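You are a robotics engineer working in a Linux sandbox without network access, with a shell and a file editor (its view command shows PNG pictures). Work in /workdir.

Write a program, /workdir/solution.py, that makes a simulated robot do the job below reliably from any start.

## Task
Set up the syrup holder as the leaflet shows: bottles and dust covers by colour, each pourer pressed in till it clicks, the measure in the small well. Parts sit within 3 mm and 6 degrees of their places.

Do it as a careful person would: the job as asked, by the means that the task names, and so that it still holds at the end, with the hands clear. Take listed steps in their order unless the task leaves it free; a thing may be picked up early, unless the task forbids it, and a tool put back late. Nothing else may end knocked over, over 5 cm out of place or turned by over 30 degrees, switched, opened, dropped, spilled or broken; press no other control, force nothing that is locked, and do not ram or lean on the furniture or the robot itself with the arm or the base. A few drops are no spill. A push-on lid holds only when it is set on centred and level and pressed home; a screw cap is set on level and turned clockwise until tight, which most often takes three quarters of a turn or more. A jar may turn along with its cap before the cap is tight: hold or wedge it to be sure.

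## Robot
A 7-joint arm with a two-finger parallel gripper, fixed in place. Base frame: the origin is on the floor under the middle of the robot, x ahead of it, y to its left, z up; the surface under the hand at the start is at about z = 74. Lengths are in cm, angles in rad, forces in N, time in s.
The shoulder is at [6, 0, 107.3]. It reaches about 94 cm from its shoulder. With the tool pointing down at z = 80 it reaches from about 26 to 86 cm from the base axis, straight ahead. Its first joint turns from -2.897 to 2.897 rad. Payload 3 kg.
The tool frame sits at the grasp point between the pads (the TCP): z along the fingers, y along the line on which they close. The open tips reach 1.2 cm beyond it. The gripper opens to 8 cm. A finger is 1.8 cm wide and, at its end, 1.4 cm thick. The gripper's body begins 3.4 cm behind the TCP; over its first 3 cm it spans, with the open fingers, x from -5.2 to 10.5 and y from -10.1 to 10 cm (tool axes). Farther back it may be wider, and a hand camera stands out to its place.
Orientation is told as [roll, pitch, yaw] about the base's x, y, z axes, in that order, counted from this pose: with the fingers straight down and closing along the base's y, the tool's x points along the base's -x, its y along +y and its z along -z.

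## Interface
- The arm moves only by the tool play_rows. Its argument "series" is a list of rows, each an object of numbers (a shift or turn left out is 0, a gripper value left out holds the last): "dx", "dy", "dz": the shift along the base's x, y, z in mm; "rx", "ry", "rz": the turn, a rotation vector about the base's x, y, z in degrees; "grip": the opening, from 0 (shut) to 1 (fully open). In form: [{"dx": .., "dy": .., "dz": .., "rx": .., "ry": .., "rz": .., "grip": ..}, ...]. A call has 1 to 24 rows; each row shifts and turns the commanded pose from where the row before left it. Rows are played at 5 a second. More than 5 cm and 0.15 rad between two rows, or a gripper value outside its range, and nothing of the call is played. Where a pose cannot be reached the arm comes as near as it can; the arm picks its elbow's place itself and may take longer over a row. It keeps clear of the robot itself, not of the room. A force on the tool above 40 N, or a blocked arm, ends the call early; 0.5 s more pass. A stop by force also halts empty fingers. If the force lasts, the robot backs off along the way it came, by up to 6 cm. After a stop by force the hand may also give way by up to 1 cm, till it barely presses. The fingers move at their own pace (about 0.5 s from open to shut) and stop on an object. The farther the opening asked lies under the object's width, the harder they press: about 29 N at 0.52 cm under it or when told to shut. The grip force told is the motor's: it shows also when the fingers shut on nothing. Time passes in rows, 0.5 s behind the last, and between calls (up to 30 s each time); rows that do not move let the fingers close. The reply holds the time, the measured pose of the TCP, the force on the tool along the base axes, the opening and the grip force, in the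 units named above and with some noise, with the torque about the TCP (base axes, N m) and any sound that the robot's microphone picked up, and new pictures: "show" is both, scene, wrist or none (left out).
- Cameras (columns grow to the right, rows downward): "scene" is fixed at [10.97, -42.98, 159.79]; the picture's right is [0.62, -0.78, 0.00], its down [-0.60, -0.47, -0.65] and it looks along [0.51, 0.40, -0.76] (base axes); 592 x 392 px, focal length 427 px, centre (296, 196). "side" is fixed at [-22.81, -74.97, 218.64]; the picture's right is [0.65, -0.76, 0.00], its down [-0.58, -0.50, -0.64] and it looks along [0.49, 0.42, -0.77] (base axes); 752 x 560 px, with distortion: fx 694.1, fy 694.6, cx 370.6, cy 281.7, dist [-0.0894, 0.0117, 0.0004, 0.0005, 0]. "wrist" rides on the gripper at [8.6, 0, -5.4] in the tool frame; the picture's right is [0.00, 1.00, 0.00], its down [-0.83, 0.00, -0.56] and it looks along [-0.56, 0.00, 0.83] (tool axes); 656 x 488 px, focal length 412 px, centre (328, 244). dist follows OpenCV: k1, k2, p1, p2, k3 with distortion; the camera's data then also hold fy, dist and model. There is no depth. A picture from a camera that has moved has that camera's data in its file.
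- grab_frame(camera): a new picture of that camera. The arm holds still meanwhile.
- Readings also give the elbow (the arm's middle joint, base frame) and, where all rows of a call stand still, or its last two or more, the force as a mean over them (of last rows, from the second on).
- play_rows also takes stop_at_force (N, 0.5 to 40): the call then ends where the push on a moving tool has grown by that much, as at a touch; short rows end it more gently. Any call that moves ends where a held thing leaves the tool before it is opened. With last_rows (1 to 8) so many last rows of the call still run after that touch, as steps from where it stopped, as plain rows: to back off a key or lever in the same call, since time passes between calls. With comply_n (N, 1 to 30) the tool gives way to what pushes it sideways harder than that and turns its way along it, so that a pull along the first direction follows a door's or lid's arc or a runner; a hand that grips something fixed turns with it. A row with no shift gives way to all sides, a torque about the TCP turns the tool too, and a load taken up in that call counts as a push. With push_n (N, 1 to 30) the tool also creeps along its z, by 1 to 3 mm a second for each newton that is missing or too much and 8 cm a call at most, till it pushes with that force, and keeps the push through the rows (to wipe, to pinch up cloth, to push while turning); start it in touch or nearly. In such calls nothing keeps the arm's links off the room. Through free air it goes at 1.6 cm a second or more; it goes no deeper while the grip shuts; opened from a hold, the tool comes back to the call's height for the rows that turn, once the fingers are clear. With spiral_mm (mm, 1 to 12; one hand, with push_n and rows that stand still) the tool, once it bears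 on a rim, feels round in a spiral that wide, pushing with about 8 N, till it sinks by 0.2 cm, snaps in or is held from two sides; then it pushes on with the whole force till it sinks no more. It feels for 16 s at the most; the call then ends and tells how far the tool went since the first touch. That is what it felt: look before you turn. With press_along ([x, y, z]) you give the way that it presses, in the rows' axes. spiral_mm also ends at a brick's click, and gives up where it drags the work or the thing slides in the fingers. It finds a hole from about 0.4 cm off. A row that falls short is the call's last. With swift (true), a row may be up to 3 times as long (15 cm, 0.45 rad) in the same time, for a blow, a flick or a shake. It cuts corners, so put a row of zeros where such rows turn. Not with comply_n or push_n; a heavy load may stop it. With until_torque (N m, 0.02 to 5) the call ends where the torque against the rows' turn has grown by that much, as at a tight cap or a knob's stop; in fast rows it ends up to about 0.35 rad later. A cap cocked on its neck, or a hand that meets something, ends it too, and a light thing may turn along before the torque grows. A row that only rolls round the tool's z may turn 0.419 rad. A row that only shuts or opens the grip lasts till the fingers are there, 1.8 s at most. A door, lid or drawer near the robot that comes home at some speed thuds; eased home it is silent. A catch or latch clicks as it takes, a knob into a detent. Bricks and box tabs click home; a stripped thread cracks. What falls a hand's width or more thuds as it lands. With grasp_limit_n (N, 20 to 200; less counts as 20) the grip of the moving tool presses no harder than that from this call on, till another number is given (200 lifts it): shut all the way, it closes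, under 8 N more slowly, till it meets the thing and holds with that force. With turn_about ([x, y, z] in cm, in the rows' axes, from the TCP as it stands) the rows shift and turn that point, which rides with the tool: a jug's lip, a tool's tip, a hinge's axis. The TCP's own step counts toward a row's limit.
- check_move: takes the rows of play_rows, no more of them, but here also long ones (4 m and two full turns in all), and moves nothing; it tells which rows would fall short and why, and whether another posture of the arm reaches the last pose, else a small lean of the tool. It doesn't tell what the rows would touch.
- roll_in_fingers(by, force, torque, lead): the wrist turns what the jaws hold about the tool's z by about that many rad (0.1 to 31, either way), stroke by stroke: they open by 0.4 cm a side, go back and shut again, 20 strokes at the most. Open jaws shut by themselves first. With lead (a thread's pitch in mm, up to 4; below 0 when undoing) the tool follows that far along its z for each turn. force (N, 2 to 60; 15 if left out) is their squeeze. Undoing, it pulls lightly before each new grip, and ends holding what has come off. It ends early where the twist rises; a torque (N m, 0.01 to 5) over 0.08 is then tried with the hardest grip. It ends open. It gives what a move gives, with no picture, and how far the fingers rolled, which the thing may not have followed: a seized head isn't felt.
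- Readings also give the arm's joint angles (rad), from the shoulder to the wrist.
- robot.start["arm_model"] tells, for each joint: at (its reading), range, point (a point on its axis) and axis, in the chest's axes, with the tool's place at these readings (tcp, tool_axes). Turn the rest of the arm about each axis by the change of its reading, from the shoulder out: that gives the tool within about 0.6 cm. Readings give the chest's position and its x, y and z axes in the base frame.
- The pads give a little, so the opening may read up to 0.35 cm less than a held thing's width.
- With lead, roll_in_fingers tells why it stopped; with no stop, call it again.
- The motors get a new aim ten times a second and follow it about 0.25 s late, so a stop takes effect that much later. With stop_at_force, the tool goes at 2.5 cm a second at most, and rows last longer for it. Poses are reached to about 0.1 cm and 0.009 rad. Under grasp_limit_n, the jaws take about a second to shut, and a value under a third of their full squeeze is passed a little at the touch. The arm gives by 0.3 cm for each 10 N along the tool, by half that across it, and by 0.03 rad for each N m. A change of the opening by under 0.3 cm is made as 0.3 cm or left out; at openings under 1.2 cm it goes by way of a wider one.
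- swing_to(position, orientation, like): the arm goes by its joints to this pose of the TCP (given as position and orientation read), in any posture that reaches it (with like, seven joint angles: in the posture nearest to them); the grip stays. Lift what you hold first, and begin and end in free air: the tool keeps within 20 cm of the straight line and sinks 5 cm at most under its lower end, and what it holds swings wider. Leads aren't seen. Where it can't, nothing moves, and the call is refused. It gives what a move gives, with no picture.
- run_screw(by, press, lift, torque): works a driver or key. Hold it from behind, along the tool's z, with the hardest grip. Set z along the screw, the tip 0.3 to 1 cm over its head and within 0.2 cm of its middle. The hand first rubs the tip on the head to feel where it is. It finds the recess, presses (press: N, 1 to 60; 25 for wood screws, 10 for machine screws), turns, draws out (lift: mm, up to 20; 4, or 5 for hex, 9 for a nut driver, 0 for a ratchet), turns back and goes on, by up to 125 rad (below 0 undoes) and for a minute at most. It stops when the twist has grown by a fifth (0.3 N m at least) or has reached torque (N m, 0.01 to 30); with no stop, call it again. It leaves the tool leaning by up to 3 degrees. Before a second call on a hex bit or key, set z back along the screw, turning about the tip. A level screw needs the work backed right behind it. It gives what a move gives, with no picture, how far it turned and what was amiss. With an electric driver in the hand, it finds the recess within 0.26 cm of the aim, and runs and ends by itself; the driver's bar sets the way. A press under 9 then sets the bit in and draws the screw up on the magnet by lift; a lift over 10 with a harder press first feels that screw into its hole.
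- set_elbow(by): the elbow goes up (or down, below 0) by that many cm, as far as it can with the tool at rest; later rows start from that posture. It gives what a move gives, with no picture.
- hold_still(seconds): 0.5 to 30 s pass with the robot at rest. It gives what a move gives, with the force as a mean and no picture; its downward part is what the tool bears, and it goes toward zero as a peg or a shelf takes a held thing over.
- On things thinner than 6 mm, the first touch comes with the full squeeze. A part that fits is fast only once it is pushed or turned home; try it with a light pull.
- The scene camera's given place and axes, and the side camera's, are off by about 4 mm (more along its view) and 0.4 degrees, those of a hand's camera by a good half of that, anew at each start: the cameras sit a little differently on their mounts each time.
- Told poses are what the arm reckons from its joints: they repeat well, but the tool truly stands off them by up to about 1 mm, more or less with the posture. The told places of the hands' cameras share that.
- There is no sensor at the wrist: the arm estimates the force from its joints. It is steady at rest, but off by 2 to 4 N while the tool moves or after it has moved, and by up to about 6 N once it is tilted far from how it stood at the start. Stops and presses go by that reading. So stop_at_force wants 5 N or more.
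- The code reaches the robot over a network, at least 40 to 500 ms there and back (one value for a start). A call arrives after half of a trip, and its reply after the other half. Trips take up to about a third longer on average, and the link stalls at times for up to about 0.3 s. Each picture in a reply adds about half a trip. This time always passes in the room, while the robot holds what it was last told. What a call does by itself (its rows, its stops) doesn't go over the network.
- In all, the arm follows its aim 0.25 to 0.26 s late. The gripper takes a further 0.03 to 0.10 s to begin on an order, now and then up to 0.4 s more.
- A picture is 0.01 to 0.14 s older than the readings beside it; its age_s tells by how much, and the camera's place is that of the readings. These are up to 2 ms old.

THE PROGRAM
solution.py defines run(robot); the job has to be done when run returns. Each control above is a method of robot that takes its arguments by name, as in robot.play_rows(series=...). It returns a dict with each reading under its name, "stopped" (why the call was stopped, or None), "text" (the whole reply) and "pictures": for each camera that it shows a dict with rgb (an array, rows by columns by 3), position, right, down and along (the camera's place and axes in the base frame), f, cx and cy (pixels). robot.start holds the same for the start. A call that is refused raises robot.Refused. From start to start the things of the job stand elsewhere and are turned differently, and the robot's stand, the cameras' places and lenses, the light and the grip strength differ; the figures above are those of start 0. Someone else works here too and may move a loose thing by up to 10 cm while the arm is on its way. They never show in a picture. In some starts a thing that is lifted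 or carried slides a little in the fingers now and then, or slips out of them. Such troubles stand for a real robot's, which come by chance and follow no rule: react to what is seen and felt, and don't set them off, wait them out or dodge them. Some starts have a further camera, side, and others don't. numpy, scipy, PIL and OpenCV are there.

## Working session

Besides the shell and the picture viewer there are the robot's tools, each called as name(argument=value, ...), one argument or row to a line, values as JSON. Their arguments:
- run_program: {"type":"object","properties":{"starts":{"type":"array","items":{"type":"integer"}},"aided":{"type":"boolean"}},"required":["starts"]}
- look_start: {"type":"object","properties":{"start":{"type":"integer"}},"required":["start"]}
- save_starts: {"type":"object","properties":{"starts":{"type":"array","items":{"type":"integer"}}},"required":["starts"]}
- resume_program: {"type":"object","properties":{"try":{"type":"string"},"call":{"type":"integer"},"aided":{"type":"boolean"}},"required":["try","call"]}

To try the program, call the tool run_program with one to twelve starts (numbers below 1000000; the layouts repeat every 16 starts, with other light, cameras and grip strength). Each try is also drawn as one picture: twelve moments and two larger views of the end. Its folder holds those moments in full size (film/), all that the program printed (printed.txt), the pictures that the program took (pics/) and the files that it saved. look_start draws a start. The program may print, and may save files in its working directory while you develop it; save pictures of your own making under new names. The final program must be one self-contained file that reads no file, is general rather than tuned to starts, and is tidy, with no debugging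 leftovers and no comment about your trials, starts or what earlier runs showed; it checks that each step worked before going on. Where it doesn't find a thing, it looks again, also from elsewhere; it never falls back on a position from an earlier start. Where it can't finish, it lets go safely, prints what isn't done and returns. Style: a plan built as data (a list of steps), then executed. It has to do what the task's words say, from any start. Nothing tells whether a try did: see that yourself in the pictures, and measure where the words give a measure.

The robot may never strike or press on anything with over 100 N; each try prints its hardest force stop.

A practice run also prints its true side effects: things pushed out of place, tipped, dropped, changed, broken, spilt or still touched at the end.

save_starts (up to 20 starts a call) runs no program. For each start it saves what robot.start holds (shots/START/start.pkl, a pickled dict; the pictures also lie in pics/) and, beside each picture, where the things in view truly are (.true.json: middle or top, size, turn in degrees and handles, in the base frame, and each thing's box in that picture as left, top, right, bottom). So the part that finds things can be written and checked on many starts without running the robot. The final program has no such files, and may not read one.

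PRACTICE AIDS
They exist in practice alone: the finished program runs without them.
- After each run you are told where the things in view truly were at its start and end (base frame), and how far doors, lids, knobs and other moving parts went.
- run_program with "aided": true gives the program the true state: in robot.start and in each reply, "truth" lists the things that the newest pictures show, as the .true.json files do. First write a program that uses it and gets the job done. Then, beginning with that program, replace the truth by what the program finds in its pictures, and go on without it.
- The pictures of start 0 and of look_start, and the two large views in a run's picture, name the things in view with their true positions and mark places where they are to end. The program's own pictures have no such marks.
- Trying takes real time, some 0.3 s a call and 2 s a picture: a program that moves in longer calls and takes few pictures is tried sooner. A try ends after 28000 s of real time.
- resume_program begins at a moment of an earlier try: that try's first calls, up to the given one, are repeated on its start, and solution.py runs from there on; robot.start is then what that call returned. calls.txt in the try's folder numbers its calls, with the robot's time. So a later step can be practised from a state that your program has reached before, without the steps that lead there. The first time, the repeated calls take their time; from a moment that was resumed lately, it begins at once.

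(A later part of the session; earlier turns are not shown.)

look_start(
  start=1,
)

```text
clock: 0.0
position: [49.5, -9.42, 104.99]
orientation: [0.0, 0.0, 0.0]
wrist_force: [0.0, 0.0, 0.0]
torque: [0.0, 0.0, 0.0]
gripper_width: 8.0
grasp_force: 0.1
joint angles: [-0.08, -0.284, -0.127, 2.436, -0.042, 0.988, -0.18]
elbow: [4.9, -1.0, 139.91]
chest position: [0.0, 0.01, 107.3]
chest axes: [[1.0, -0.0004, 0.0], [0.0004, 1.0, 0.0], [0.0, 0.0, 1.0]]
pictures: runs/002_start1/pics/000_scene.png, runs/002_start1/pics/000_wrist.png, runs/002_start1/pics/000_side.png
```

```bash
cd /workdir; cat > tr.py <<'E'
import json,glob,sys,pickle
def things(s):
    out={}
    for f in sorted(glob.glob(f'/workdir/shots/{s}/pics/*.true.json')):
        for t in json.load(open(f))['things']:
            out[(t['name'],tuple(t.get('centre',t.get('top',[0]))))]=t
    return list(out.values())
E
python3 -c "
from tr import *
seen={}
for s in range(16):
    for t in things(s):
        k=(t['name'],tuple(t.get('size',[])))
        if k not in seen and s>0: print(s,t)
        seen[k]=1
"
```

```text
1 {'name': 'pourer block', 'centre': [54.4, 10.0, 75.3], 'size': [20.0, 4.4, 2.6], 'yaw': -90.0, 'tilt': 0, 'foot_top_z': [74.0, 76.6], 'box': [430, 122, 656, 180]}
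13 {'name': 'leaflet', 'centre': [90.6, -5.6, 87.3], 'size': [42.0, 19.3, 26.5], 'yaw': -91.0, 'tilt': 0, 'foot_top_z': [74.0, 100.5], 'box': [18, 312, 417, 488]}
15 {'name': 'rumpled green t-shirt', 'centre': [7.9, -83.0, 78.3], 'corners': [[-3.6, -83.2, 78.5], [7.8, -96.4, 75.4], [20.3, -81.5, 76.0], [7.0, -70.3, 75.0]], 'top_z': 84.8, 'own_corners': [[5.2, -92.2, 74.2], [18.4, -81.2, 74.2], [16.0, -82.1, 76.8], [12.5, -82.7, 74.1]], 'lies_open': 0.13, 'neck': [17.9, -88.9, 74.9], 'box': [0, 0, 99, 221]}
```

View /workdir/runs/002_start1/pics/000_wrist.png

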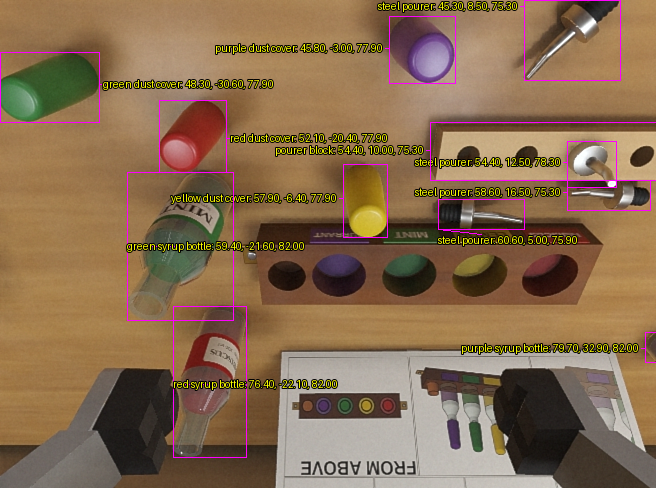

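```bash
cd /workdir; mkdir -p dev; cat > dev/base0.py <<'E'
import numpy as np, pickle, time
from scipy.spatial.transform import Rotation as Rot
R0=np.diag([-1.,1,-1])
def pose(r): return np.array(r['position'],float), Rot.from_euler('xyz',r['orientation']).as_matrix()@R0
def ori(yaw=0,pitch=0,roll=0): return Rot.from_euler('xyz',[roll,pitch,yaw],degrees=True).as_matrix()@R0
class A:
    def __init__(s,robot): s.r=robot; s.last=robot.start; s.n=0
    def move(s,p,R=None,grip=None,step=4.5,**kw):
        p0,Ra=pose(s.last); R=Ra if R is None else R
        d=np.array(p,float)-p0; w=Rot.from_matrix(R@Ra.T).as_rotvec()
        n=int(max(1,np.ceil(np.linalg.norm(d)/step),np.ceil(np.linalg.norm(w)/0.14)))
        row=dict(zip(('dx','dy','dz','rx','ry','rz'),map(float,np.r_[d*10,np.degrees(w)]/n)))
        if grip is not None: row['grip']=grip
        while n>0:
            s.last=s.r.play_rows(series=[row]*min(n,24),**kw); n-=24
            if s.last['stopped']: print('STOP',s.last['stopped']); break
        return s.last
    def grip(s,g,**kw):
        s.last=s.r.play_rows(series=[{'grip':g}],**kw); return s.last
    def snap(s,cam='wrist'):
        r=s.r.grab_frame(camera=cam)
        d=dict(r); d['last']={k:v for k,v in s.last.items() if k!='pictures'}
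        pickle.dump(d,open(f'snap{s.n:03d}.pkl','wb')); s.n+=1
        return r
    def look(s,target,dist,R):
        ax=R@np.array([-0.5625,0,0.8268]); cam=np.array(target)-dist*ax
        s.move(cam-R@np.array([8.6,0,-5.4]),R); return s.snap()
E
cat dev/base0.py > solution.py; cat >> solution.py <<'E'
def run(robot):
    a=A(robot)
    print([t['name'] for t in robot.start.get('truth',[])])
    print(dir(robot))
    r=a.look([67,5,77],32,ori(0)); print(r['text']); print(r.keys()); print(a.last['text'])
    a.look([88,15,88],22,ori(0,-25)); 
    a.look([88,-5,88],22,ori(0,-25)); 
    a.look([88,5,87],34,ori(0,-25)); 
    a.move([55,5,105],ori(0))
    a.look([54.4,12.5,78],20,ori(0)); 
    a.look([45.3,8.5,75.3],17,ori(0)); 
    a.look([45.3,8.5,75.3],17,ori(50)); 
    a.move([45.3,8.5,100],ori(0))
    a.look([60,10,75.3],20,ori(0,33)); 
    a.snap('scene'); a.snap('side')
    a.move([50,5,105],ori(0))
    a.grip(0.35); a.snap(); a.grip(0); a.snap(); print(a.last['text'])
    print(robot.check_move(series=[{'dx':400.0}]))
E
```

```text
(no output)
```

run_program(
  starts=[1],
  aided=true,
)

```text
start 1: the program ran to its end; ended at 31 s after 26 calls; force stops 0; side effects: none; picture: runs/003_start1/film.png
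truly, at the start (base frame, cm): red syrup bottle middle [76.4, -22.1, 82.0], turned -149.0 degrees; red dust cover middle [52.1, -20.4, 77.9], turned 51.0 degrees; yellow syrup bottle middle [60.2, 29.4, 82.0], turned -114.0 degrees; yellow dust cover middle [57.9, -6.4, 77.9], turned -85.0 degrees; green syrup bottle middle [59.4, -21.6, 82.0], turned -103.0 degrees; green dust cover middle [48.3, -30.6, 77.9], turned 134.0 degrees; purple syrup bottle middle [79.7, 32.9, 82.0], turned 9.0 degrees; purple dust cover middle [45.8, -3.0, 77.9], turned 109.0 degrees; copper thimble measure middle [47.8, 31.7, 77.1], turned -46.0 degrees; steel pourer middle [58.6, 16.5, 75.3], turned -95.0 degrees; steel pourer middle [54.4, 12.5, 78.3], turned -90.0 degrees; steel pourer middle [45.3, 8.5, 75.3], turned -41.0 degrees; steel pourer middle [60.6, 5.0, 75.9], turned -113.0 degrees; pourer block middle [54.4, 10.0, 75.3], turned -90.0 degrees
truly, at the end (base frame, cm): red syrup bottle middle [76.4, -22.1, 82.0], turned -149.0 degrees; red dust cover middle [52.1, -20.4, 77.9], turned 51.0 degrees; yellow syrup bottle middle [60.2, 29.4, 82.0], turned -114.0 degrees; yellow dust cover middle [57.9, -6.4, 77.9], turned -85.0 degrees; green syrup bottle middle [59.4, -21.6, 82.0], turned -103.0 degrees; green dust cover middle [48.3, -30.6, 77.9], turned 134.0 degrees; purple syrup bottle middle [79.7, 32.9, 82.0], turned 9.0 degrees; purple dust cover middle [45.8, -3.0, 77.9], turned 109.0 degrees; copper thimble measure middle [47.8, 31.7, 77.1], turned -46.0 degrees; steel pourer middle [58.6, 16.5, 75.3], turned -95.0 degrees; steel pourer middle [54.4, 12.5, 78.3], turned -90.0 degrees; steel pourer middle [45.3, 8.5, 75.3], turned -41.0 degrees; steel pourer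 middle [60.6, 5.0, 75.9], turned -113.0 degrees; pourer block middle [54.4, 10.0, 75.3], turned -90.0 degrees
 [-0.11, -0.298, 0.215, 2.447, 0.073, 0.988, 0.051]
elbow: [4.6, 1.89, 139.89]
joints allow a turn about the tool's z of: [2.094, -3.84]
chest position: [0.0, 0.01, 107.3]
chest axes: [[1.0, 0.0, 0.0], [0.0, 1.0, 0.0], [0.0, 0.0, 1.0]]
{'stopped': None, 'text': 'would fall short: row 1 (row 1: the arm is stretched; short by 5.8 cm and 0.0 rad; no clear posture reaches the last pose from here)', 'would fall short': 'row 1 (row 1: the arm is stretched; short by 5.8 cm and 0.0 rad; no clear posture reaches the last pose from here)', 'truth': [{'name': 'red syrup bottle', 'centre': [76.4, -22.1, 82.0], 'size': [5.2, 5.2, 16.0], 'yaw': -149.0, 'tilt': 0, 'foot_top_z': [74.0, 90.0]}, {'name': 'red dust cover', 'centre': [52.1, -20.4, 77.9], 'size': [3.6, 3.6, 7.9], 'yaw': 51.0, 'tilt': 0, 'foot_top_z': [74.0, 81.9]}, {'name': 'yellow syrup bottle', 'centre': [60.2, 29.4, 82.0], 'size': [5.2, 5.2, 16.0], 'yaw': -114.0, 'tilt': 0, 'foot_top_z': [74.0, 90.0]}, {'name': 'yellow dust cover', 'centre': [57.9, -6.4, 77.9], 'size': [3.6, 3.6, 7.9], 'yaw': -85.0, 'tilt': 0, 'foot_top_z': [74.0, 81.9]}, {'name': 'green syrup bottle', 'centre': [59.4, -21.6, 82.0], 'size': [5.2, 5.2, 16.0], 'yaw': -103.0, 'tilt': 0, 'foot_top_z': [74.0, 90.0]}, {'name': 'green dust cover', 'centre': [48.3, -30.6, 77.9], 'size': [3.6, 3.6, 7.9], 'yaw': 134.0, 'tilt': 0, 'foot_top_z': [74.0, 81.9]}, {'name': 'purple syrup bottle', 'centre': [79.7, 32.9, 82.0], 'size': [5.2, 5.2, 16.0], 'yaw': 9.0, 'tilt': 0, 'foot_top_z': [74.0, 90.0]}, {'name': 'purple dust cover', 'centre': [45.8, -3.0, 77.9], 'size': [3.6, 3.6, 7.9], 'yaw': 109.0, 'tilt': 0, 'foot_top_z': [74.0, 81.9]}, {'name': 'copper thimble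 measure', 'centre': [47.8, 31.7, 77.1], 'size': [3.6, 3.6, 6.2], 'yaw': -46.0, 'tilt': 0, 'foot_top_z': [74.0, 80.2]}, {'name': 'steel pourer', 'centre': [58.6, 16.5, 75.3], 'size': [2.8, 2.8, 7.6], 'yaw': -95.0, 'tilt': 92, 'foot_top_z': [73.8, 76.9]}, {'name': 'steel pourer', 'centre': [54.4, 12.5, 78.3], 'size': [2.8, 2.8, 7.6], 'yaw': -90.0, 'tilt': 0, 'foot_top_z': [74.5, 82.1]}, {'name': 'steel pourer', 'centre': [45.3, 8.5, 75.3], 'size': [2.8, 2.8, 7.6], 'yaw': -41.0, 'tilt': 92, 'foot_top_z': [73.8, 76.9]}, {'name': 'steel pourer', 'centre': [60.6, 5.0, 75.9], 'size': [2.8, 2.8, 7.6], 'yaw': -113.0, 'tilt': 72, 'foot_top_z': [73.2, 78.5]}, {'name': 'pourer block', 'centre': [54.4, 10.0, 75.3], 'size': [20.0, 4.4, 2.6], 'yaw': -90.0, 'tilt': 0, 'foot_top_z': [74.0, 76.6]}], 'pictures': {}}
```

```bash
cd /workdir; ls runs/003_start1 runs/003_start1/pics; cut -c1-600 runs/003_start1/printed.txt | head -60; cat runs/003_start1/calls.txt | cut -c1-200 | head; cat > mont.py <<'E'
import sys
from PIL import Image
def mont(files,out,cols=2,scale=1.0):
    ims=[Image.open(f).convert('RGB') for f in files]
    w=int(max(i.width for i in ims)*scale);h=int(max(i.height for i in ims)*scale)
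    W=Image.new('RGB',(w*min(cols,len(ims)),h*((len(ims)+cols-1)//cols)))
    for k,i in enumerate(ims): W.paste(i.resize((int(i.width*scale),int(i.height*scale)),Image.LANCZOS),((k%cols)*w,(k//cols)*h))
    W.save(out)
if __name__=='__main__': mont(sys.argv[4:],sys.argv[1],int(sys.argv[2]),float(sys.argv[3]))
E
```

```text
runs/003_start1:
calls.txt
film
film.png
pics
printed.txt
snap000.pkl
snap001.pkl
snap002.pkl
snap003.pkl
snap004.pkl
snap005.pkl
snap006.pkl
snap007.pkl
snap008.pkl
snap009.pkl
snap010.pkl
snap011.pkl
solution.py

runs/003_start1/pics:
000_scene.json
000_scene.png
000_side.json
000_side.png
000_wrist.json
000_wrist.png
002_wrist.json
002_wrist.png
004_wrist.json
004_wrist.png
007_wrist.json
007_wrist.png
009_wrist.json
009_wrist.png
013_wrist.json
013_wrist.png
016_wrist.json
016_wrist.png
018_wrist.json
018_wrist.png
022_wrist.json
022_wrist.png
023_scene.json
023_scene.png
024_side.json
024_side.png
027_wrist.json
027_wrist.png
030_wrist.json
030_wrist.png
['red syrup bottle', 'red dust cover', 'yellow syrup bottle', 'yellow dust cover', 'green syrup bottle', 'green dust cover', 'purple syrup bottle', 'purple dust cover', 'copper thimble measure', 'steel pourer', 'steel pourer', 'steel pourer', 'steel pourer', 'pourer block']
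['Refused', '__class__', '__delattr__', '__dict__', '__dir__', '__doc__', '__eq__', '__firstlineno__', '__format__', '__ge__', '__getattr__', '__getattribute__', '__getstate__', '__gt__', '__hash__', '__init__', '__init_subclass__', '__le__', '__lt__', '__module__', '__ne__', '__new__', '__reduce__', '__reduce_ex__', '__repr__', '__setattr__', '__sizeof__', '__static_attributes__', '__str__', '__subclasshook__', '__weakref__', '_answer', '_n', 'start']
taken
dict_keys(['stopped', 'text', 'taken', 'truth', 'pictures'])
clock: 2.3
position: [57.61, 5.01, 98.06]
orientation: [0.0, 0.0, 0.0]
wrist_force: [-0.1, 0.7, -0.5]
torque: [-0.14, -0.01, -0.15]
gripper_width: 8.0
grasp_force: 0.1
joint angles: [0.058, 0.03, 0.038, 2.285, -0.002, 0.827, 0.098]
elbow: [15.11, 0.91, 138.59]
joints allow a turn about the tool's z of: [1.92, -3.665]
chest position: [0.0, 0.01, 107.3]
chest axes: [[1.0, 0.0, 0.0], [0.0, 1.0, 0.0], [0.0, 0.0, 1.0]]
clock: 30.0
position: [49.93, 4.96, 104.89]
orientation: [-0.002, 0.0, 0.004]
wrist_force: [-0.8, 0.4, 0.3]
mean force: [-0.8, 0.43, 0.35]
torque: [0.01, -0.19, -0.12]
gripper_width: 0.0
grasp_force: 21.0
joint angles: [-0.11, -0.298, 0.215, 2.447, 0.073, 0.988, 0.051]
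elbow: [4.6, 1.89, 139.89]
joints allow a turn about the tool's z of: [2.094, -3.84]
chest position: [0.0, 0.01, 107.3]
chest axes: [[1.0, 0.0, 0.0], [0.0, 1.0, 0.0], [0.0, 0.0, 1.0]]
{'stopped': None, 'text': 'would fall short: row 1 (row 1: the arm is stretched; short by 5.8 cm and 0.0 rad; no clear posture reaches the last pose from here)', 'would fall short': 'row 1 (row 1: the arm is stretched; short by 5.8 cm and 0.0 rad; no clear posture reaches the last pose from here)', 'truth': [{'name': 'red syrup bottle', 'centre': [76.4, -22.1, 82.0], 'size': [5.2, 5.2, 16.0], 'yaw': -149.0, 'tilt': 0, 'foot_top_z': [74.0, 90.0]}, {'name': 'red dust cover', 'centre': [52.1, -20.4, 77.9], 'size': [3.6, 3.6, 7.9], 'yaw': 51.0, 'tilt': 0, 'foot_top_z': [74.0, 81.9]}, {'name': 'yel
1 2.3 s play_rows
2 2.5 s grab_frame
3 4.8 s play_rows
4 5.1 s grab_frame
5 7.9 s play_rows
6 8.2 s grab_frame
7 10.0 s play_rows
8 10.3 s grab_frame
9 12.0 s play_rows
10 14.4 s play_rows
```

```bash
cd /workdir/runs/003_start1/pics; python3 /workdir/mont.py /workdir/v/a.png 2 1 002_wrist.png 013_wrist.png 016_wrist.png 018_wrist.png 022_wrist.png 027_wrist.png; python3 -c "
from PIL import Image
ims=[Image.open(f).rotate(180) for f in ['004_wrist.png','007_wrist.png','009_wrist.png']]
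W=Image.new('RGB',(1312,976))
for k,i in enumerate(ims): W.paste(i,((k%2)*656,(k//2)*488))
W.paste(Image.open('023_scene.png'),(656,488))
W.save('/workdir/v/b.png')"
```

```text
(no output)
```

View /workdir/v/a.png

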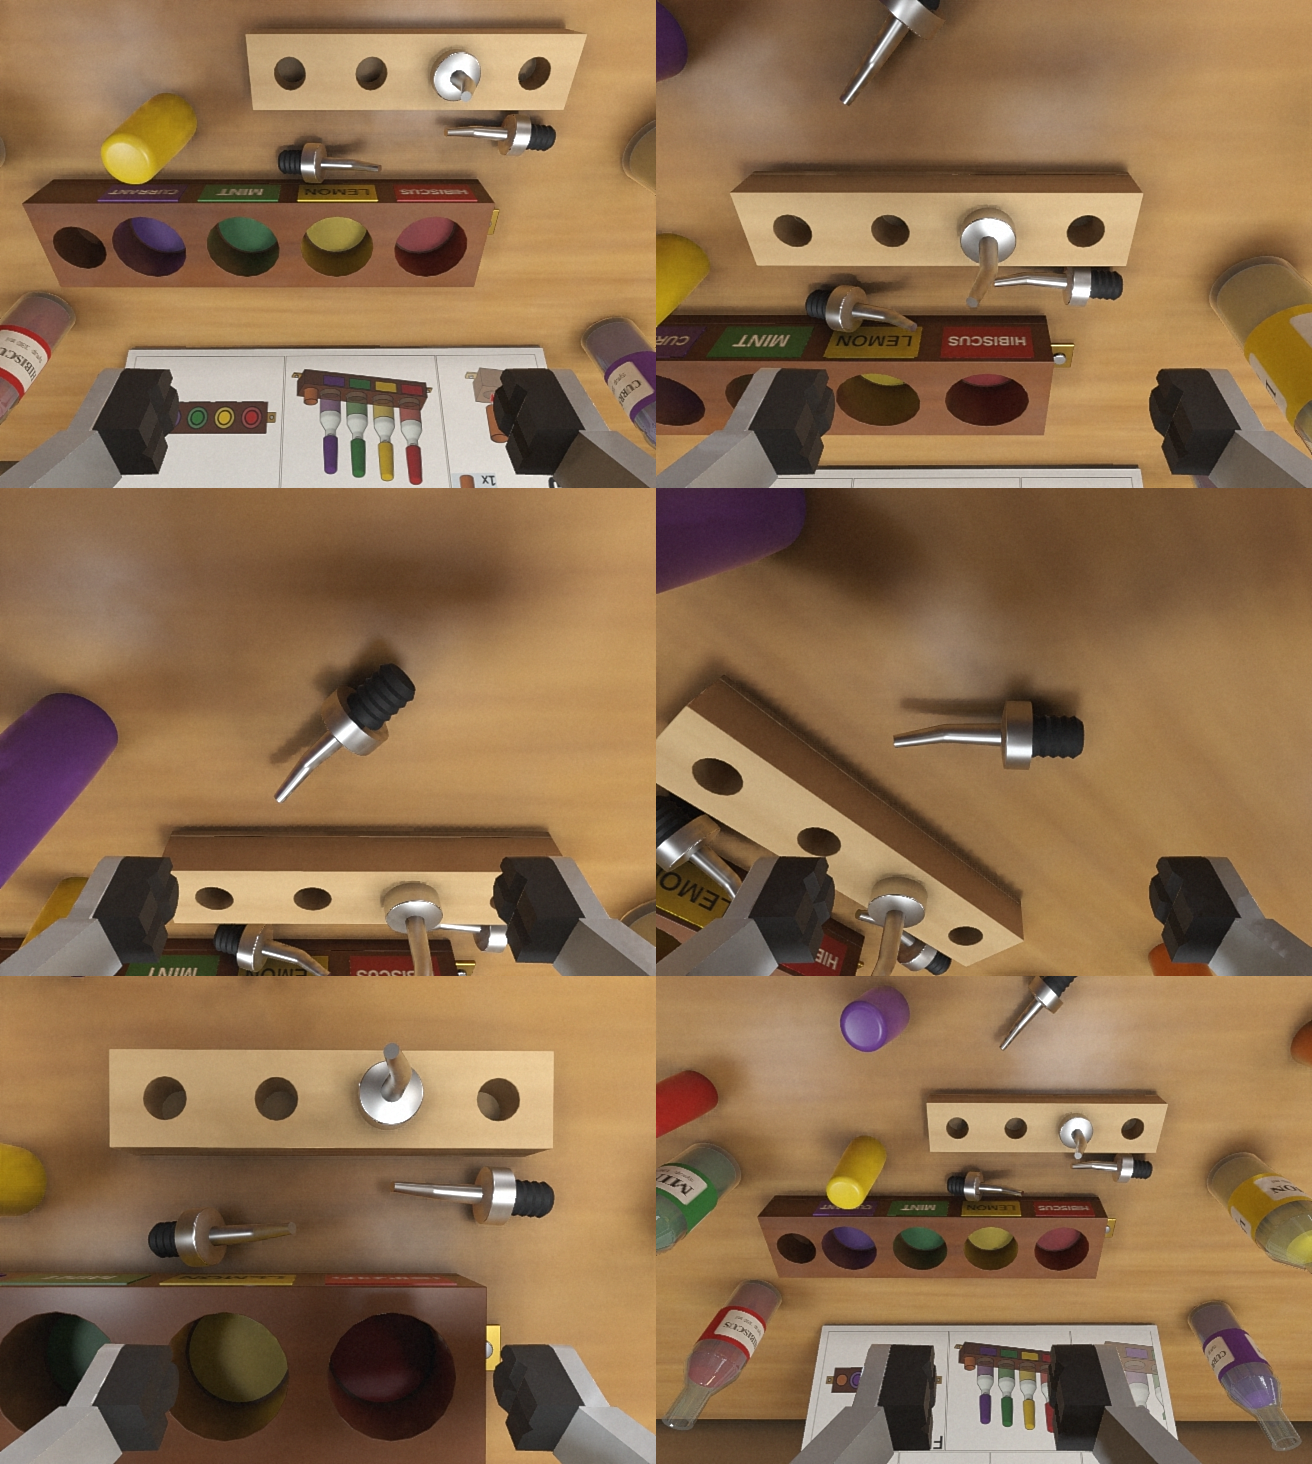

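View /workdir/v/b.png

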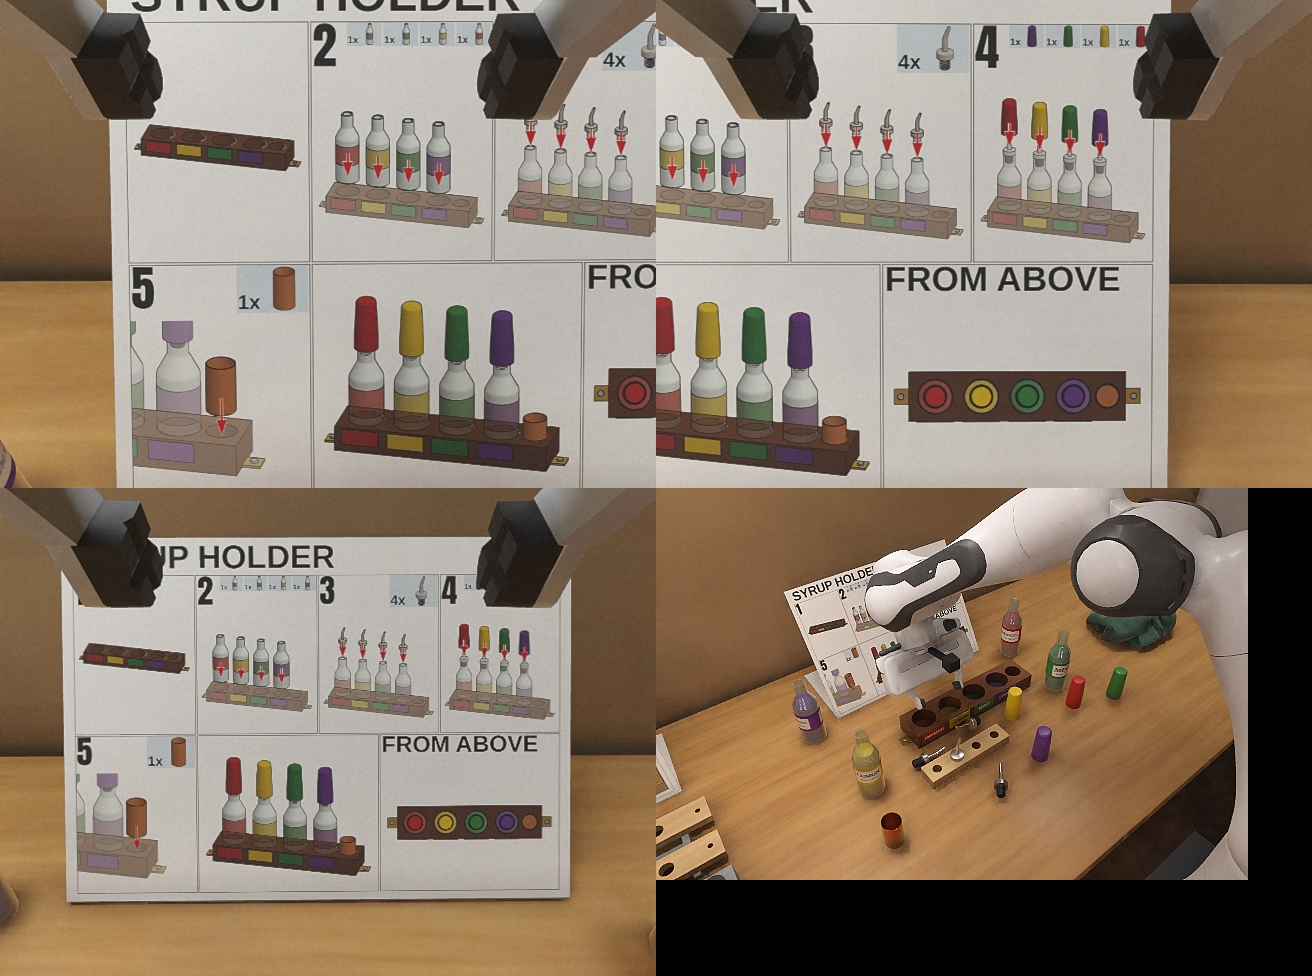

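```bash
cd /workdir; cat dev/base0.py > solution.py; cat >> solution.py <<'E'
def run(robot):
    a=A(robot)
    c=robot.start['pictures']['scene']
    P=c['position']+38*c['along']+4*c['down']
    print(P)
    al=c['along']; az=np.degrees(np.arctan2(al[1],al[0])); el=np.degrees(np.arcsin(-al[2]))
    print(az,el)
    # tool z along picture down
    z=c['down']
    a.move([35,20,115],ori(0))
    for y in (al,c['right'],-c['right']):
        R=np.c_[np.cross(y,z),y,z]
        e=Rot.from_matrix(R@R0.T).as_euler('xyz')
        try:
            a.last=robot.swing_to(position=list(map(float,P)),orientation=list(map(float,e)))
            print(a.last['text'])
            a.snap('scene')
            a.grip(0.3); a.snap('scene'); a.grip(1)
        except robot.Refused as ex: print('ref',ex)
E
```

```text
(no output)
```

run_program(
  starts=[15],
)

```text
start 15: the program ran to its end; ended at 29 s after 16 calls; force stops 0; side effects: none; picture: runs/004_start15/film.png
truly, at the start (base frame, cm): red syrup bottle middle [39.7, -77.7, 82.0], turned -46.0 degrees; red dust cover middle [30.3, -51.3, 77.9], turned -37.0 degrees; yellow syrup bottle middle [67.9, -26.7, 82.0], turned 140.0 degrees; yellow dust cover middle [34.0, -31.9, 77.9], turned -143.0 degrees; green syrup bottle middle [31.7, -61.2, 82.0], turned -27.0 degrees; green dust cover middle [18.9, -47.8, 77.9], turned 142.0 degrees; purple syrup bottle middle [81.7, -34.6, 82.0], turned -84.0 degrees; purple dust cover middle [30.4, -38.4, 77.9], turned -61.0 degrees; copper thimble measure middle [67.7, -15.6, 77.1], turned 72.0 degrees; steel pourer middle [44.5, -15.8, 75.3], turned -3.0 degrees; steel pourer middle [56.4, -28.3, 75.3], turned 24.0 degrees; steel pourer middle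 [47.3, -29.6, 78.3], turned -135.0 degrees; steel pourer middle [38.9, -23.0, 75.3], turned -117.0 degrees; rumpled green t-shirt middle [7.9, -83.0, 78.3], its own corners (two of the hem, then the upper outer ends) [[5.2, -92.2, 74.2], [18.4, -81.2, 74.2], [16.0, -82.1, 76.8], [12.5, -82.7, 74.1]], the middle of its top edge [17.9, -88.9, 74.9], 13% lying open
truly, at the end (base frame, cm): red syrup bottle middle [39.7, -77.7, 82.0], turned -46.0 degrees; red dust cover middle [30.3, -51.3, 77.9], turned -37.0 degrees; yellow syrup bottle middle [67.9, -26.7, 82.0], turned 140.0 degrees; yellow dust cover middle [34.0, -31.9, 77.9], turned -143.0 degrees; green syrup bottle middle [31.7, -61.2, 82.0], turned -27.0 degrees; green dust cover middle [18.9, -47.8, 77.9], turned 142.0 degrees; purple syrup bottle middle [81.7, -34.6, 82.0], turned -84.0 degrees; purple dust cover middle [30.4, -38.4, 77.9], turned -61.0 degrees; copper thimble measure middle [67.7, -15.6, 77.1], turned 72.0 degrees; steel pourer middle [44.5, -15.8, 75.3], turned -3.0 degrees; steel pourer middle [56.4, -28.3, 75.3], turned 24.0 degrees; steel pourer middle [47.3, -29.6, 78.3], turned -135.0 degrees; steel pourer middle [38.9, -23.0, 75.3], turned -117.0 degrees
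[ 40.726    3.7682 133.468 ]
-83.54524274954949 50.569898651590044
clock: 10.1
position: [40.73, 3.76, 133.52]
orientation: [-0.883, 0.002, -3.028]
wrist_force: [-1.3, 0.5, 2.1]
torque: [-0.23, -0.03, -0.1]
gripper_width: 8.0
grasp_force: 0.0
joint angles: [0.456, -0.644, -0.546, 2.079, 0.567, 1.707, -3.18]
elbow: [-4.1, -9.71, 136.81]
chest position: [0.02, 0.01, 107.3]
chest axes: [[1.0, 0.0, 0.0], [0.0, 1.0, 0.0], [0.0, 0.0, 1.0]]
clock: 16.4
position: [40.76, 3.77, 133.46]
orientation: [0.003, -0.883, 1.679]
wrist_force: [-1.4, -0.8, 2.6]
torque: [-0.21, -0.02, -0.07]
gripper_width: 7.96
grasp_force: 0.1
joint angles: [-0.548, -0.499, 0.11, 2.025, 0.869, 2.026, -1.913]
elbow: [-0.3, 4.91, 138.99]
chest position: [0.02, 0.01, 107.3]
chest axes: [[1.0, 0.0, 0.0], [0.0, 1.0, 0.0], [0.0, 0.0, 1.0]]
clock: 25.2
position: [40.75, 3.78, 133.48]
orientation: [0.005, 0.881, -1.452]
wrist_force: [-1.0, 0.1, -0.2]
torque: [-0.07, 0.02, -0.07]
gripper_width: 8.0
grasp_force: 0.1
joint angles: [-0.78, -0.52, 0.265, 2.011, 0.922, 2.103, 1.166]
elbow: [1.28, 7.71, 138.71]
chest position: [0.01, 0.01, 107.3]
chest axes: [[1.0, 0.0, 0.0], [0.0, 1.0, 0.0], [0.0, 0.0, 1.0]]
```

```bash
cd /workdir; cat > dev/camutil.py <<'E'
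import numpy as np, pickle, cv2
from scipy.spatial.transform import Rotation as Rot
R0=np.diag([-1.,1,-1])
def pose(r): return np.array(r['position'],float), Rot.from_euler('xyz',r['orientation']).as_matrix()@R0
def proj(c,P):
    d=np.asarray(P,float)-c['position']; z=d@c['along']
    return np.stack([c['cx']+c['f']*(d@c['right'])/z, c['cy']+c['f']*(d@c['down'])/z],-1)
def ray(c,u,v):
    return c['along']+c['right']*(u-c['cx'])/c['f']+c['down']*(v-c['cy'])/c['f']
def back(c,u,v,z):
    d=ray(c,u,v); return c['position']+d*(z-c['position'][2])/d[2]
def ortho(c,o,ex,ey,xr,yr,s):
    xs=np.arange(xr[0],xr[1],1/s); ys=np.arange(yr[0],yr[1],1/s)
    P=o+xs[None,:,None]*ex+ys[:,None,None]*ey
    uv=(proj(c,P)-0.5).astype('f4')
    im=cv2.remap(c['rgb'],uv[...,0],uv[...,1],cv2.INTER_CUBIC)
    return np.ascontiguousarray(im)
def grid(im,xr,yr,s,st=1,lab=2):
    o=im.copy()
    for x in np.arange(np.ceil(xr[0]/st)*st,xr[1],st):
        u=int(round((x-xr[0])*s)); cv2.line(o,(u,0),(u,im.shape[0]),(0,255,255),1)
    for y in np.arange(np.ceil(yr[0]/st)*st,yr[1],st):
        u=int(round((y-yr[0])*s)); cv2.line(o,(0,u),(im.shape[1],u),(0,255,255),1)
    o=cv2.addWeighted(o,0.3,im,0.7,0)
    for x in np.arange(np.ceil(xr[0]/lab)*lab,xr[1],lab): cv2.putText(o,f'{x:g}',(int((x-xr[0])*s),12),0,0.4,(255,255,0),1)
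    for y in np.arange(np.ceil(yr[0]/lab)*lab,yr[1],lab): cv2.putText(o,f'{y:g}',(0,int((y-yr[0])*s)),0,0.4,(255,255,0),1)
    return o
def save(f,im): cv2.imwrite(f,np.ascontiguousarray(im[...,::-1]))
E
cd dev; python3 -c "
from camutil import *
out=[]
for k,ax in ((0,0),(2,1),(5,1)):
    d=pickle.load(open(f'../runs/004_start15/snap{k:03d}.pkl','rb')); c=d['pictures']['scene']; p,R=pose(d['last'])
    xr=(-13,13); yr=(-21,3)
    out.append(grid(ortho(c,p,R[:,ax],R[:,2],xr,yr,24),xr,yr,24))
out.append(out[-1]*0)
save('../v/a.png',np.vstack([np.hstack(out[:2]),np.hstack(out[2:])]))
"
```

```text
(no output)
```

View /workdir/v/a.png

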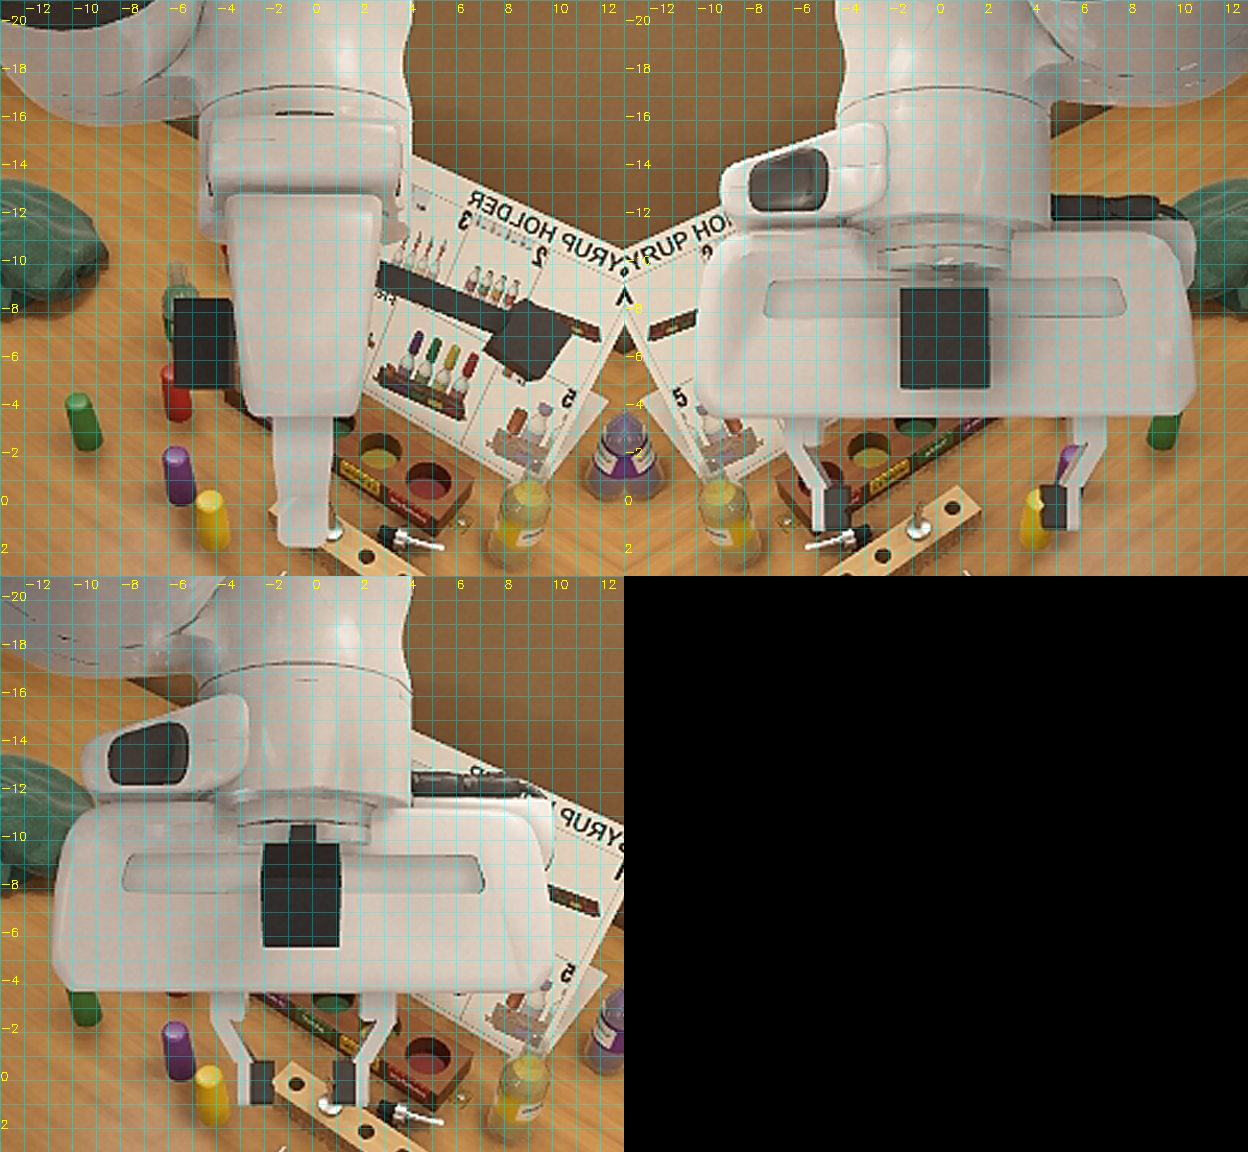

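```bash
cd /workdir; cat dev/base0.py > solution.py; cat >> solution.py <<'E'
def run(robot):
    a=A(robot)
    a.move([50,10,105],ori(0))
    a.look([67,12,78],30,ori(0,30))
    a.look([67,-2,78],30,ori(0,30))
    a.move([55,28,105],ori(0))
    a.look([79.7,32.9,84],24,ori(-10,-35))
    a.move([55,28,105],ori(0))
    a.look([47.8,31.7,77],18,ori(0,-5))
    a.move([45,10,100],ori(0))
    a.look([54.4,12.5,79],16,ori(-70,-10))
    a.move([45,10,100],ori(0))
    a.look([54.4,12.5,79],16,ori(0,-10))
    a.move([40,0,100],ori(0))
    a.look([45.8,-3,78],20,ori(-10,-10))
    a.move([45,0,105],ori(0))
    a.look([60.2,29.4,84],24,ori(50,-35))
E
```

```text
(no output)
```

run_program(
  starts=[1],
)

```text
start 1: the program ran to its end; ended at 36 s after 23 calls; force stops 0; side effects: none; picture: runs/005_start1/film.png
truly, at the start (base frame, cm): red syrup bottle middle [76.4, -22.1, 82.0], turned -149.0 degrees; red dust cover middle [52.1, -20.4, 77.9], turned 51.0 degrees; yellow syrup bottle middle [60.2, 29.4, 82.0], turned -114.0 degrees; yellow dust cover middle [57.9, -6.4, 77.9], turned -85.0 degrees; green syrup bottle middle [59.4, -21.6, 82.0], turned -103.0 degrees; green dust cover middle [48.3, -30.6, 77.9], turned 134.0 degrees; purple syrup bottle middle [79.7, 32.9, 82.0], turned 9.0 degrees; purple dust cover middle [45.8, -3.0, 77.9], turned 109.0 degrees; copper thimble measure middle [47.8, 31.7, 77.1], turned -46.0 degrees; steel pourer middle [58.6, 16.5, 75.3], turned -95.0 degrees; steel pourer middle [54.4, 12.5, 78.3], turned -90.0 degrees; steel pourer middle [45.3, 8.5, 75.3], turned -41.0 degrees; steel pourer middle [60.6, 5.0, 75.9], turned -113.0 degrees; pourer block middle [54.4, 10.0, 75.3], turned -90.0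 degrees
truly, at the end (base frame, cm): red syrup bottle middle [76.4, -22.1, 82.0], turned -149.0 degrees; red dust cover middle [52.1, -20.4, 77.9], turned 51.0 degrees; yellow syrup bottle middle [60.2, 29.4, 82.0], turned -114.0 degrees; yellow dust cover middle [57.9, -6.4, 77.9], turned -85.0 degrees; green syrup bottle middle [59.4, -21.6, 82.0], turned -103.0 degrees; green dust cover middle [48.3, -30.6, 77.9], turned 134.0 degrees; purple syrup bottle middle [79.7, 32.9, 82.0], turned 9.0 degrees; purple dust cover middle [45.8, -3.0, 77.9], turned 109.0 degrees; copper thimble measure middle [47.8, 31.7, 77.1], turned -46.0 degrees; steel pourer middle [58.6, 16.5, 75.3], turned -95.0 degrees; steel pourer middle [54.4, 12.5, 78.3], turned -90.0 degrees; steel pourer middle [45.3, 8.5, 75.3], turned -41.0 degrees; steel pourer middle [60.6, 5.0, 75.9], turned -113.0 degrees; pourer block middle [54.4, 10.0, 75.3], turned -90.0 degrees; brass spacer middle [47.7, 56.0, 78.6], turned -90.0 degrees; leaflet middle [90.8, 5.6, 87.3], turned -90.0 degrees
```

```bash
cd /workdir/dev; python3 -c "
from camutil import *
def L(k): return pickle.load(open(f'../runs/005_start1/snap{k:03d}.pkl','rb'))['pictures']['wrist']
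out=[]
for k,o in ((2,[79.7,32.9,74]),(7,[60.2,29.4,74]),(3,[47.8,31.7,74]),(6,[45.8,-3,74])):
    c=L(k); o=np.array(o,float); d=o-c['position']; d[2]=0; d/=np.linalg.norm(d); ex=np.array([d[1],-d[0],0])
    xr=(-3.5,3.5); yr=(-18,2)
    out.append(grid(ortho(c,o,ex,np.array([0,0,-1.]),xr,yr,44),xr,yr,44,lab=1))
save('../v/a.png',np.hstack(out))
out=[]
for k in (4,5):
    c=L(k); o=np.array([54.4,12.5,74],float); d=o-c['position']; d[2]=0; d/=np.linalg.norm(d); ex=np.array([d[1],-d[0],0])
    xr=(-3,3); yr=(-9.5,0)
    out.append(grid(ortho(c,o,ex,np.array([0,0,-1.]),xr,yr,60),xr,yr,60,lab=1))
c=pickle.load(open(f'../runs/003_start1/snap006.pkl','rb'))['pictures']['wrist']
y=np.radians(-41); ex=np.array([np.cos(y),np.sin(y),0]); ey=np.array([np.sin(y),-np.cos(y),0])
xr=(-3,3); yr=(-4.75,4.75)
out.append(grid(ortho(c,np.array([45.3,8.5,75.4]),np.array([-np.sin(y),np.cos(y),0]),ex,xr,yr,60),xr,yr,60,lab=1))
save('../v/b.png',np.hstack(out))
"
```

```text
(no output)
```

View /workdir/v/a.png

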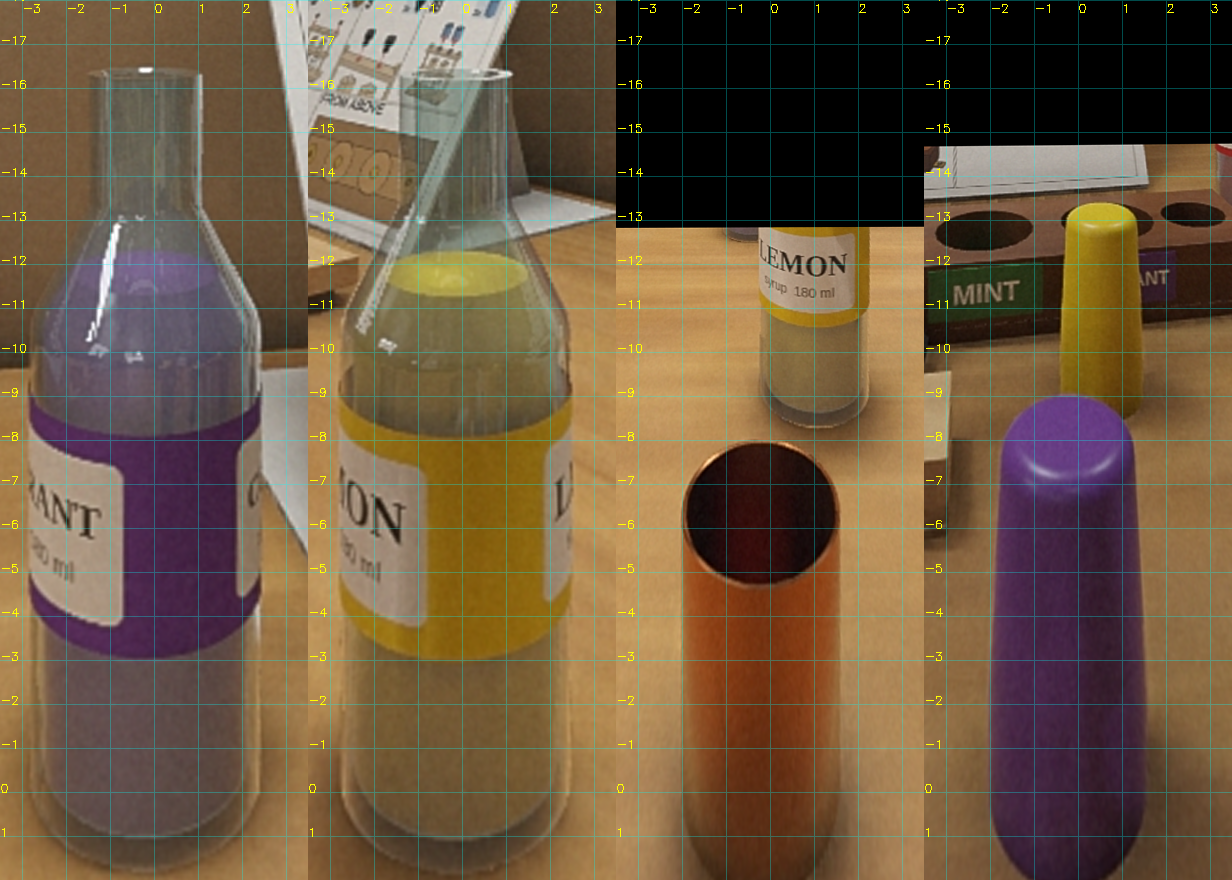

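View /workdir/v/b.png

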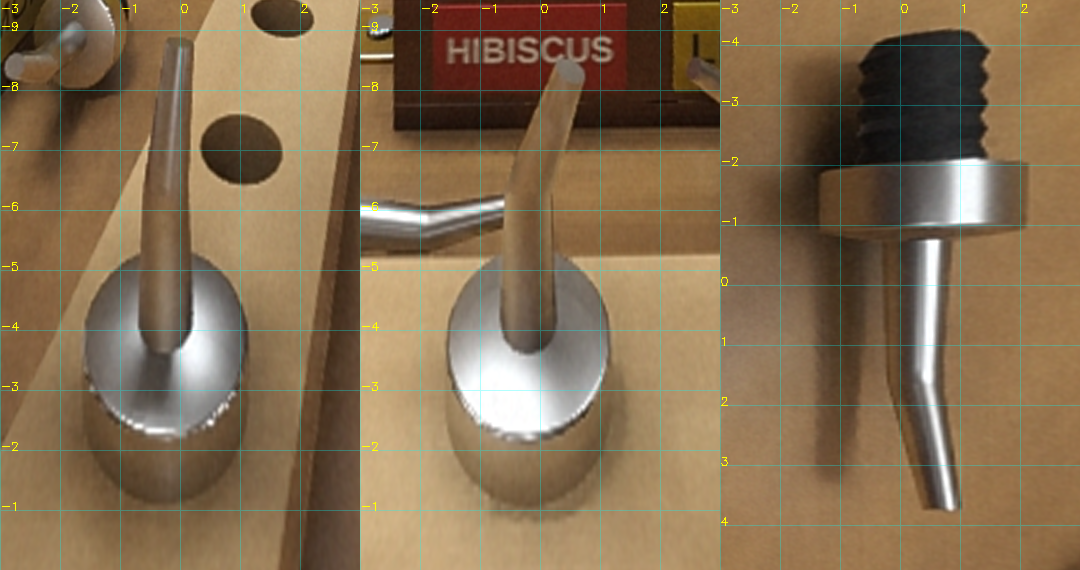

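```bash
cd /workdir/dev; python3 -c "
from camutil import *
def L(r,k): return pickle.load(open(f'../runs/{r}/snap{k:03d}.pkl','rb'))['pictures']['wrist']
out=[]
xr=(-18,26); yr=(60,73)
for c in (L('005_start1',0),L('005_start1',1),L('003_start1',0)):
    out.append(grid(ortho(c,np.array([0,0,78.]),np.array([0,1.,0]),np.array([1.,0,0]),xr,yr,30),xr,yr,30,lab=1))
save('../v/a.png',np.vstack(out))
"
```

```text
(no output)
```

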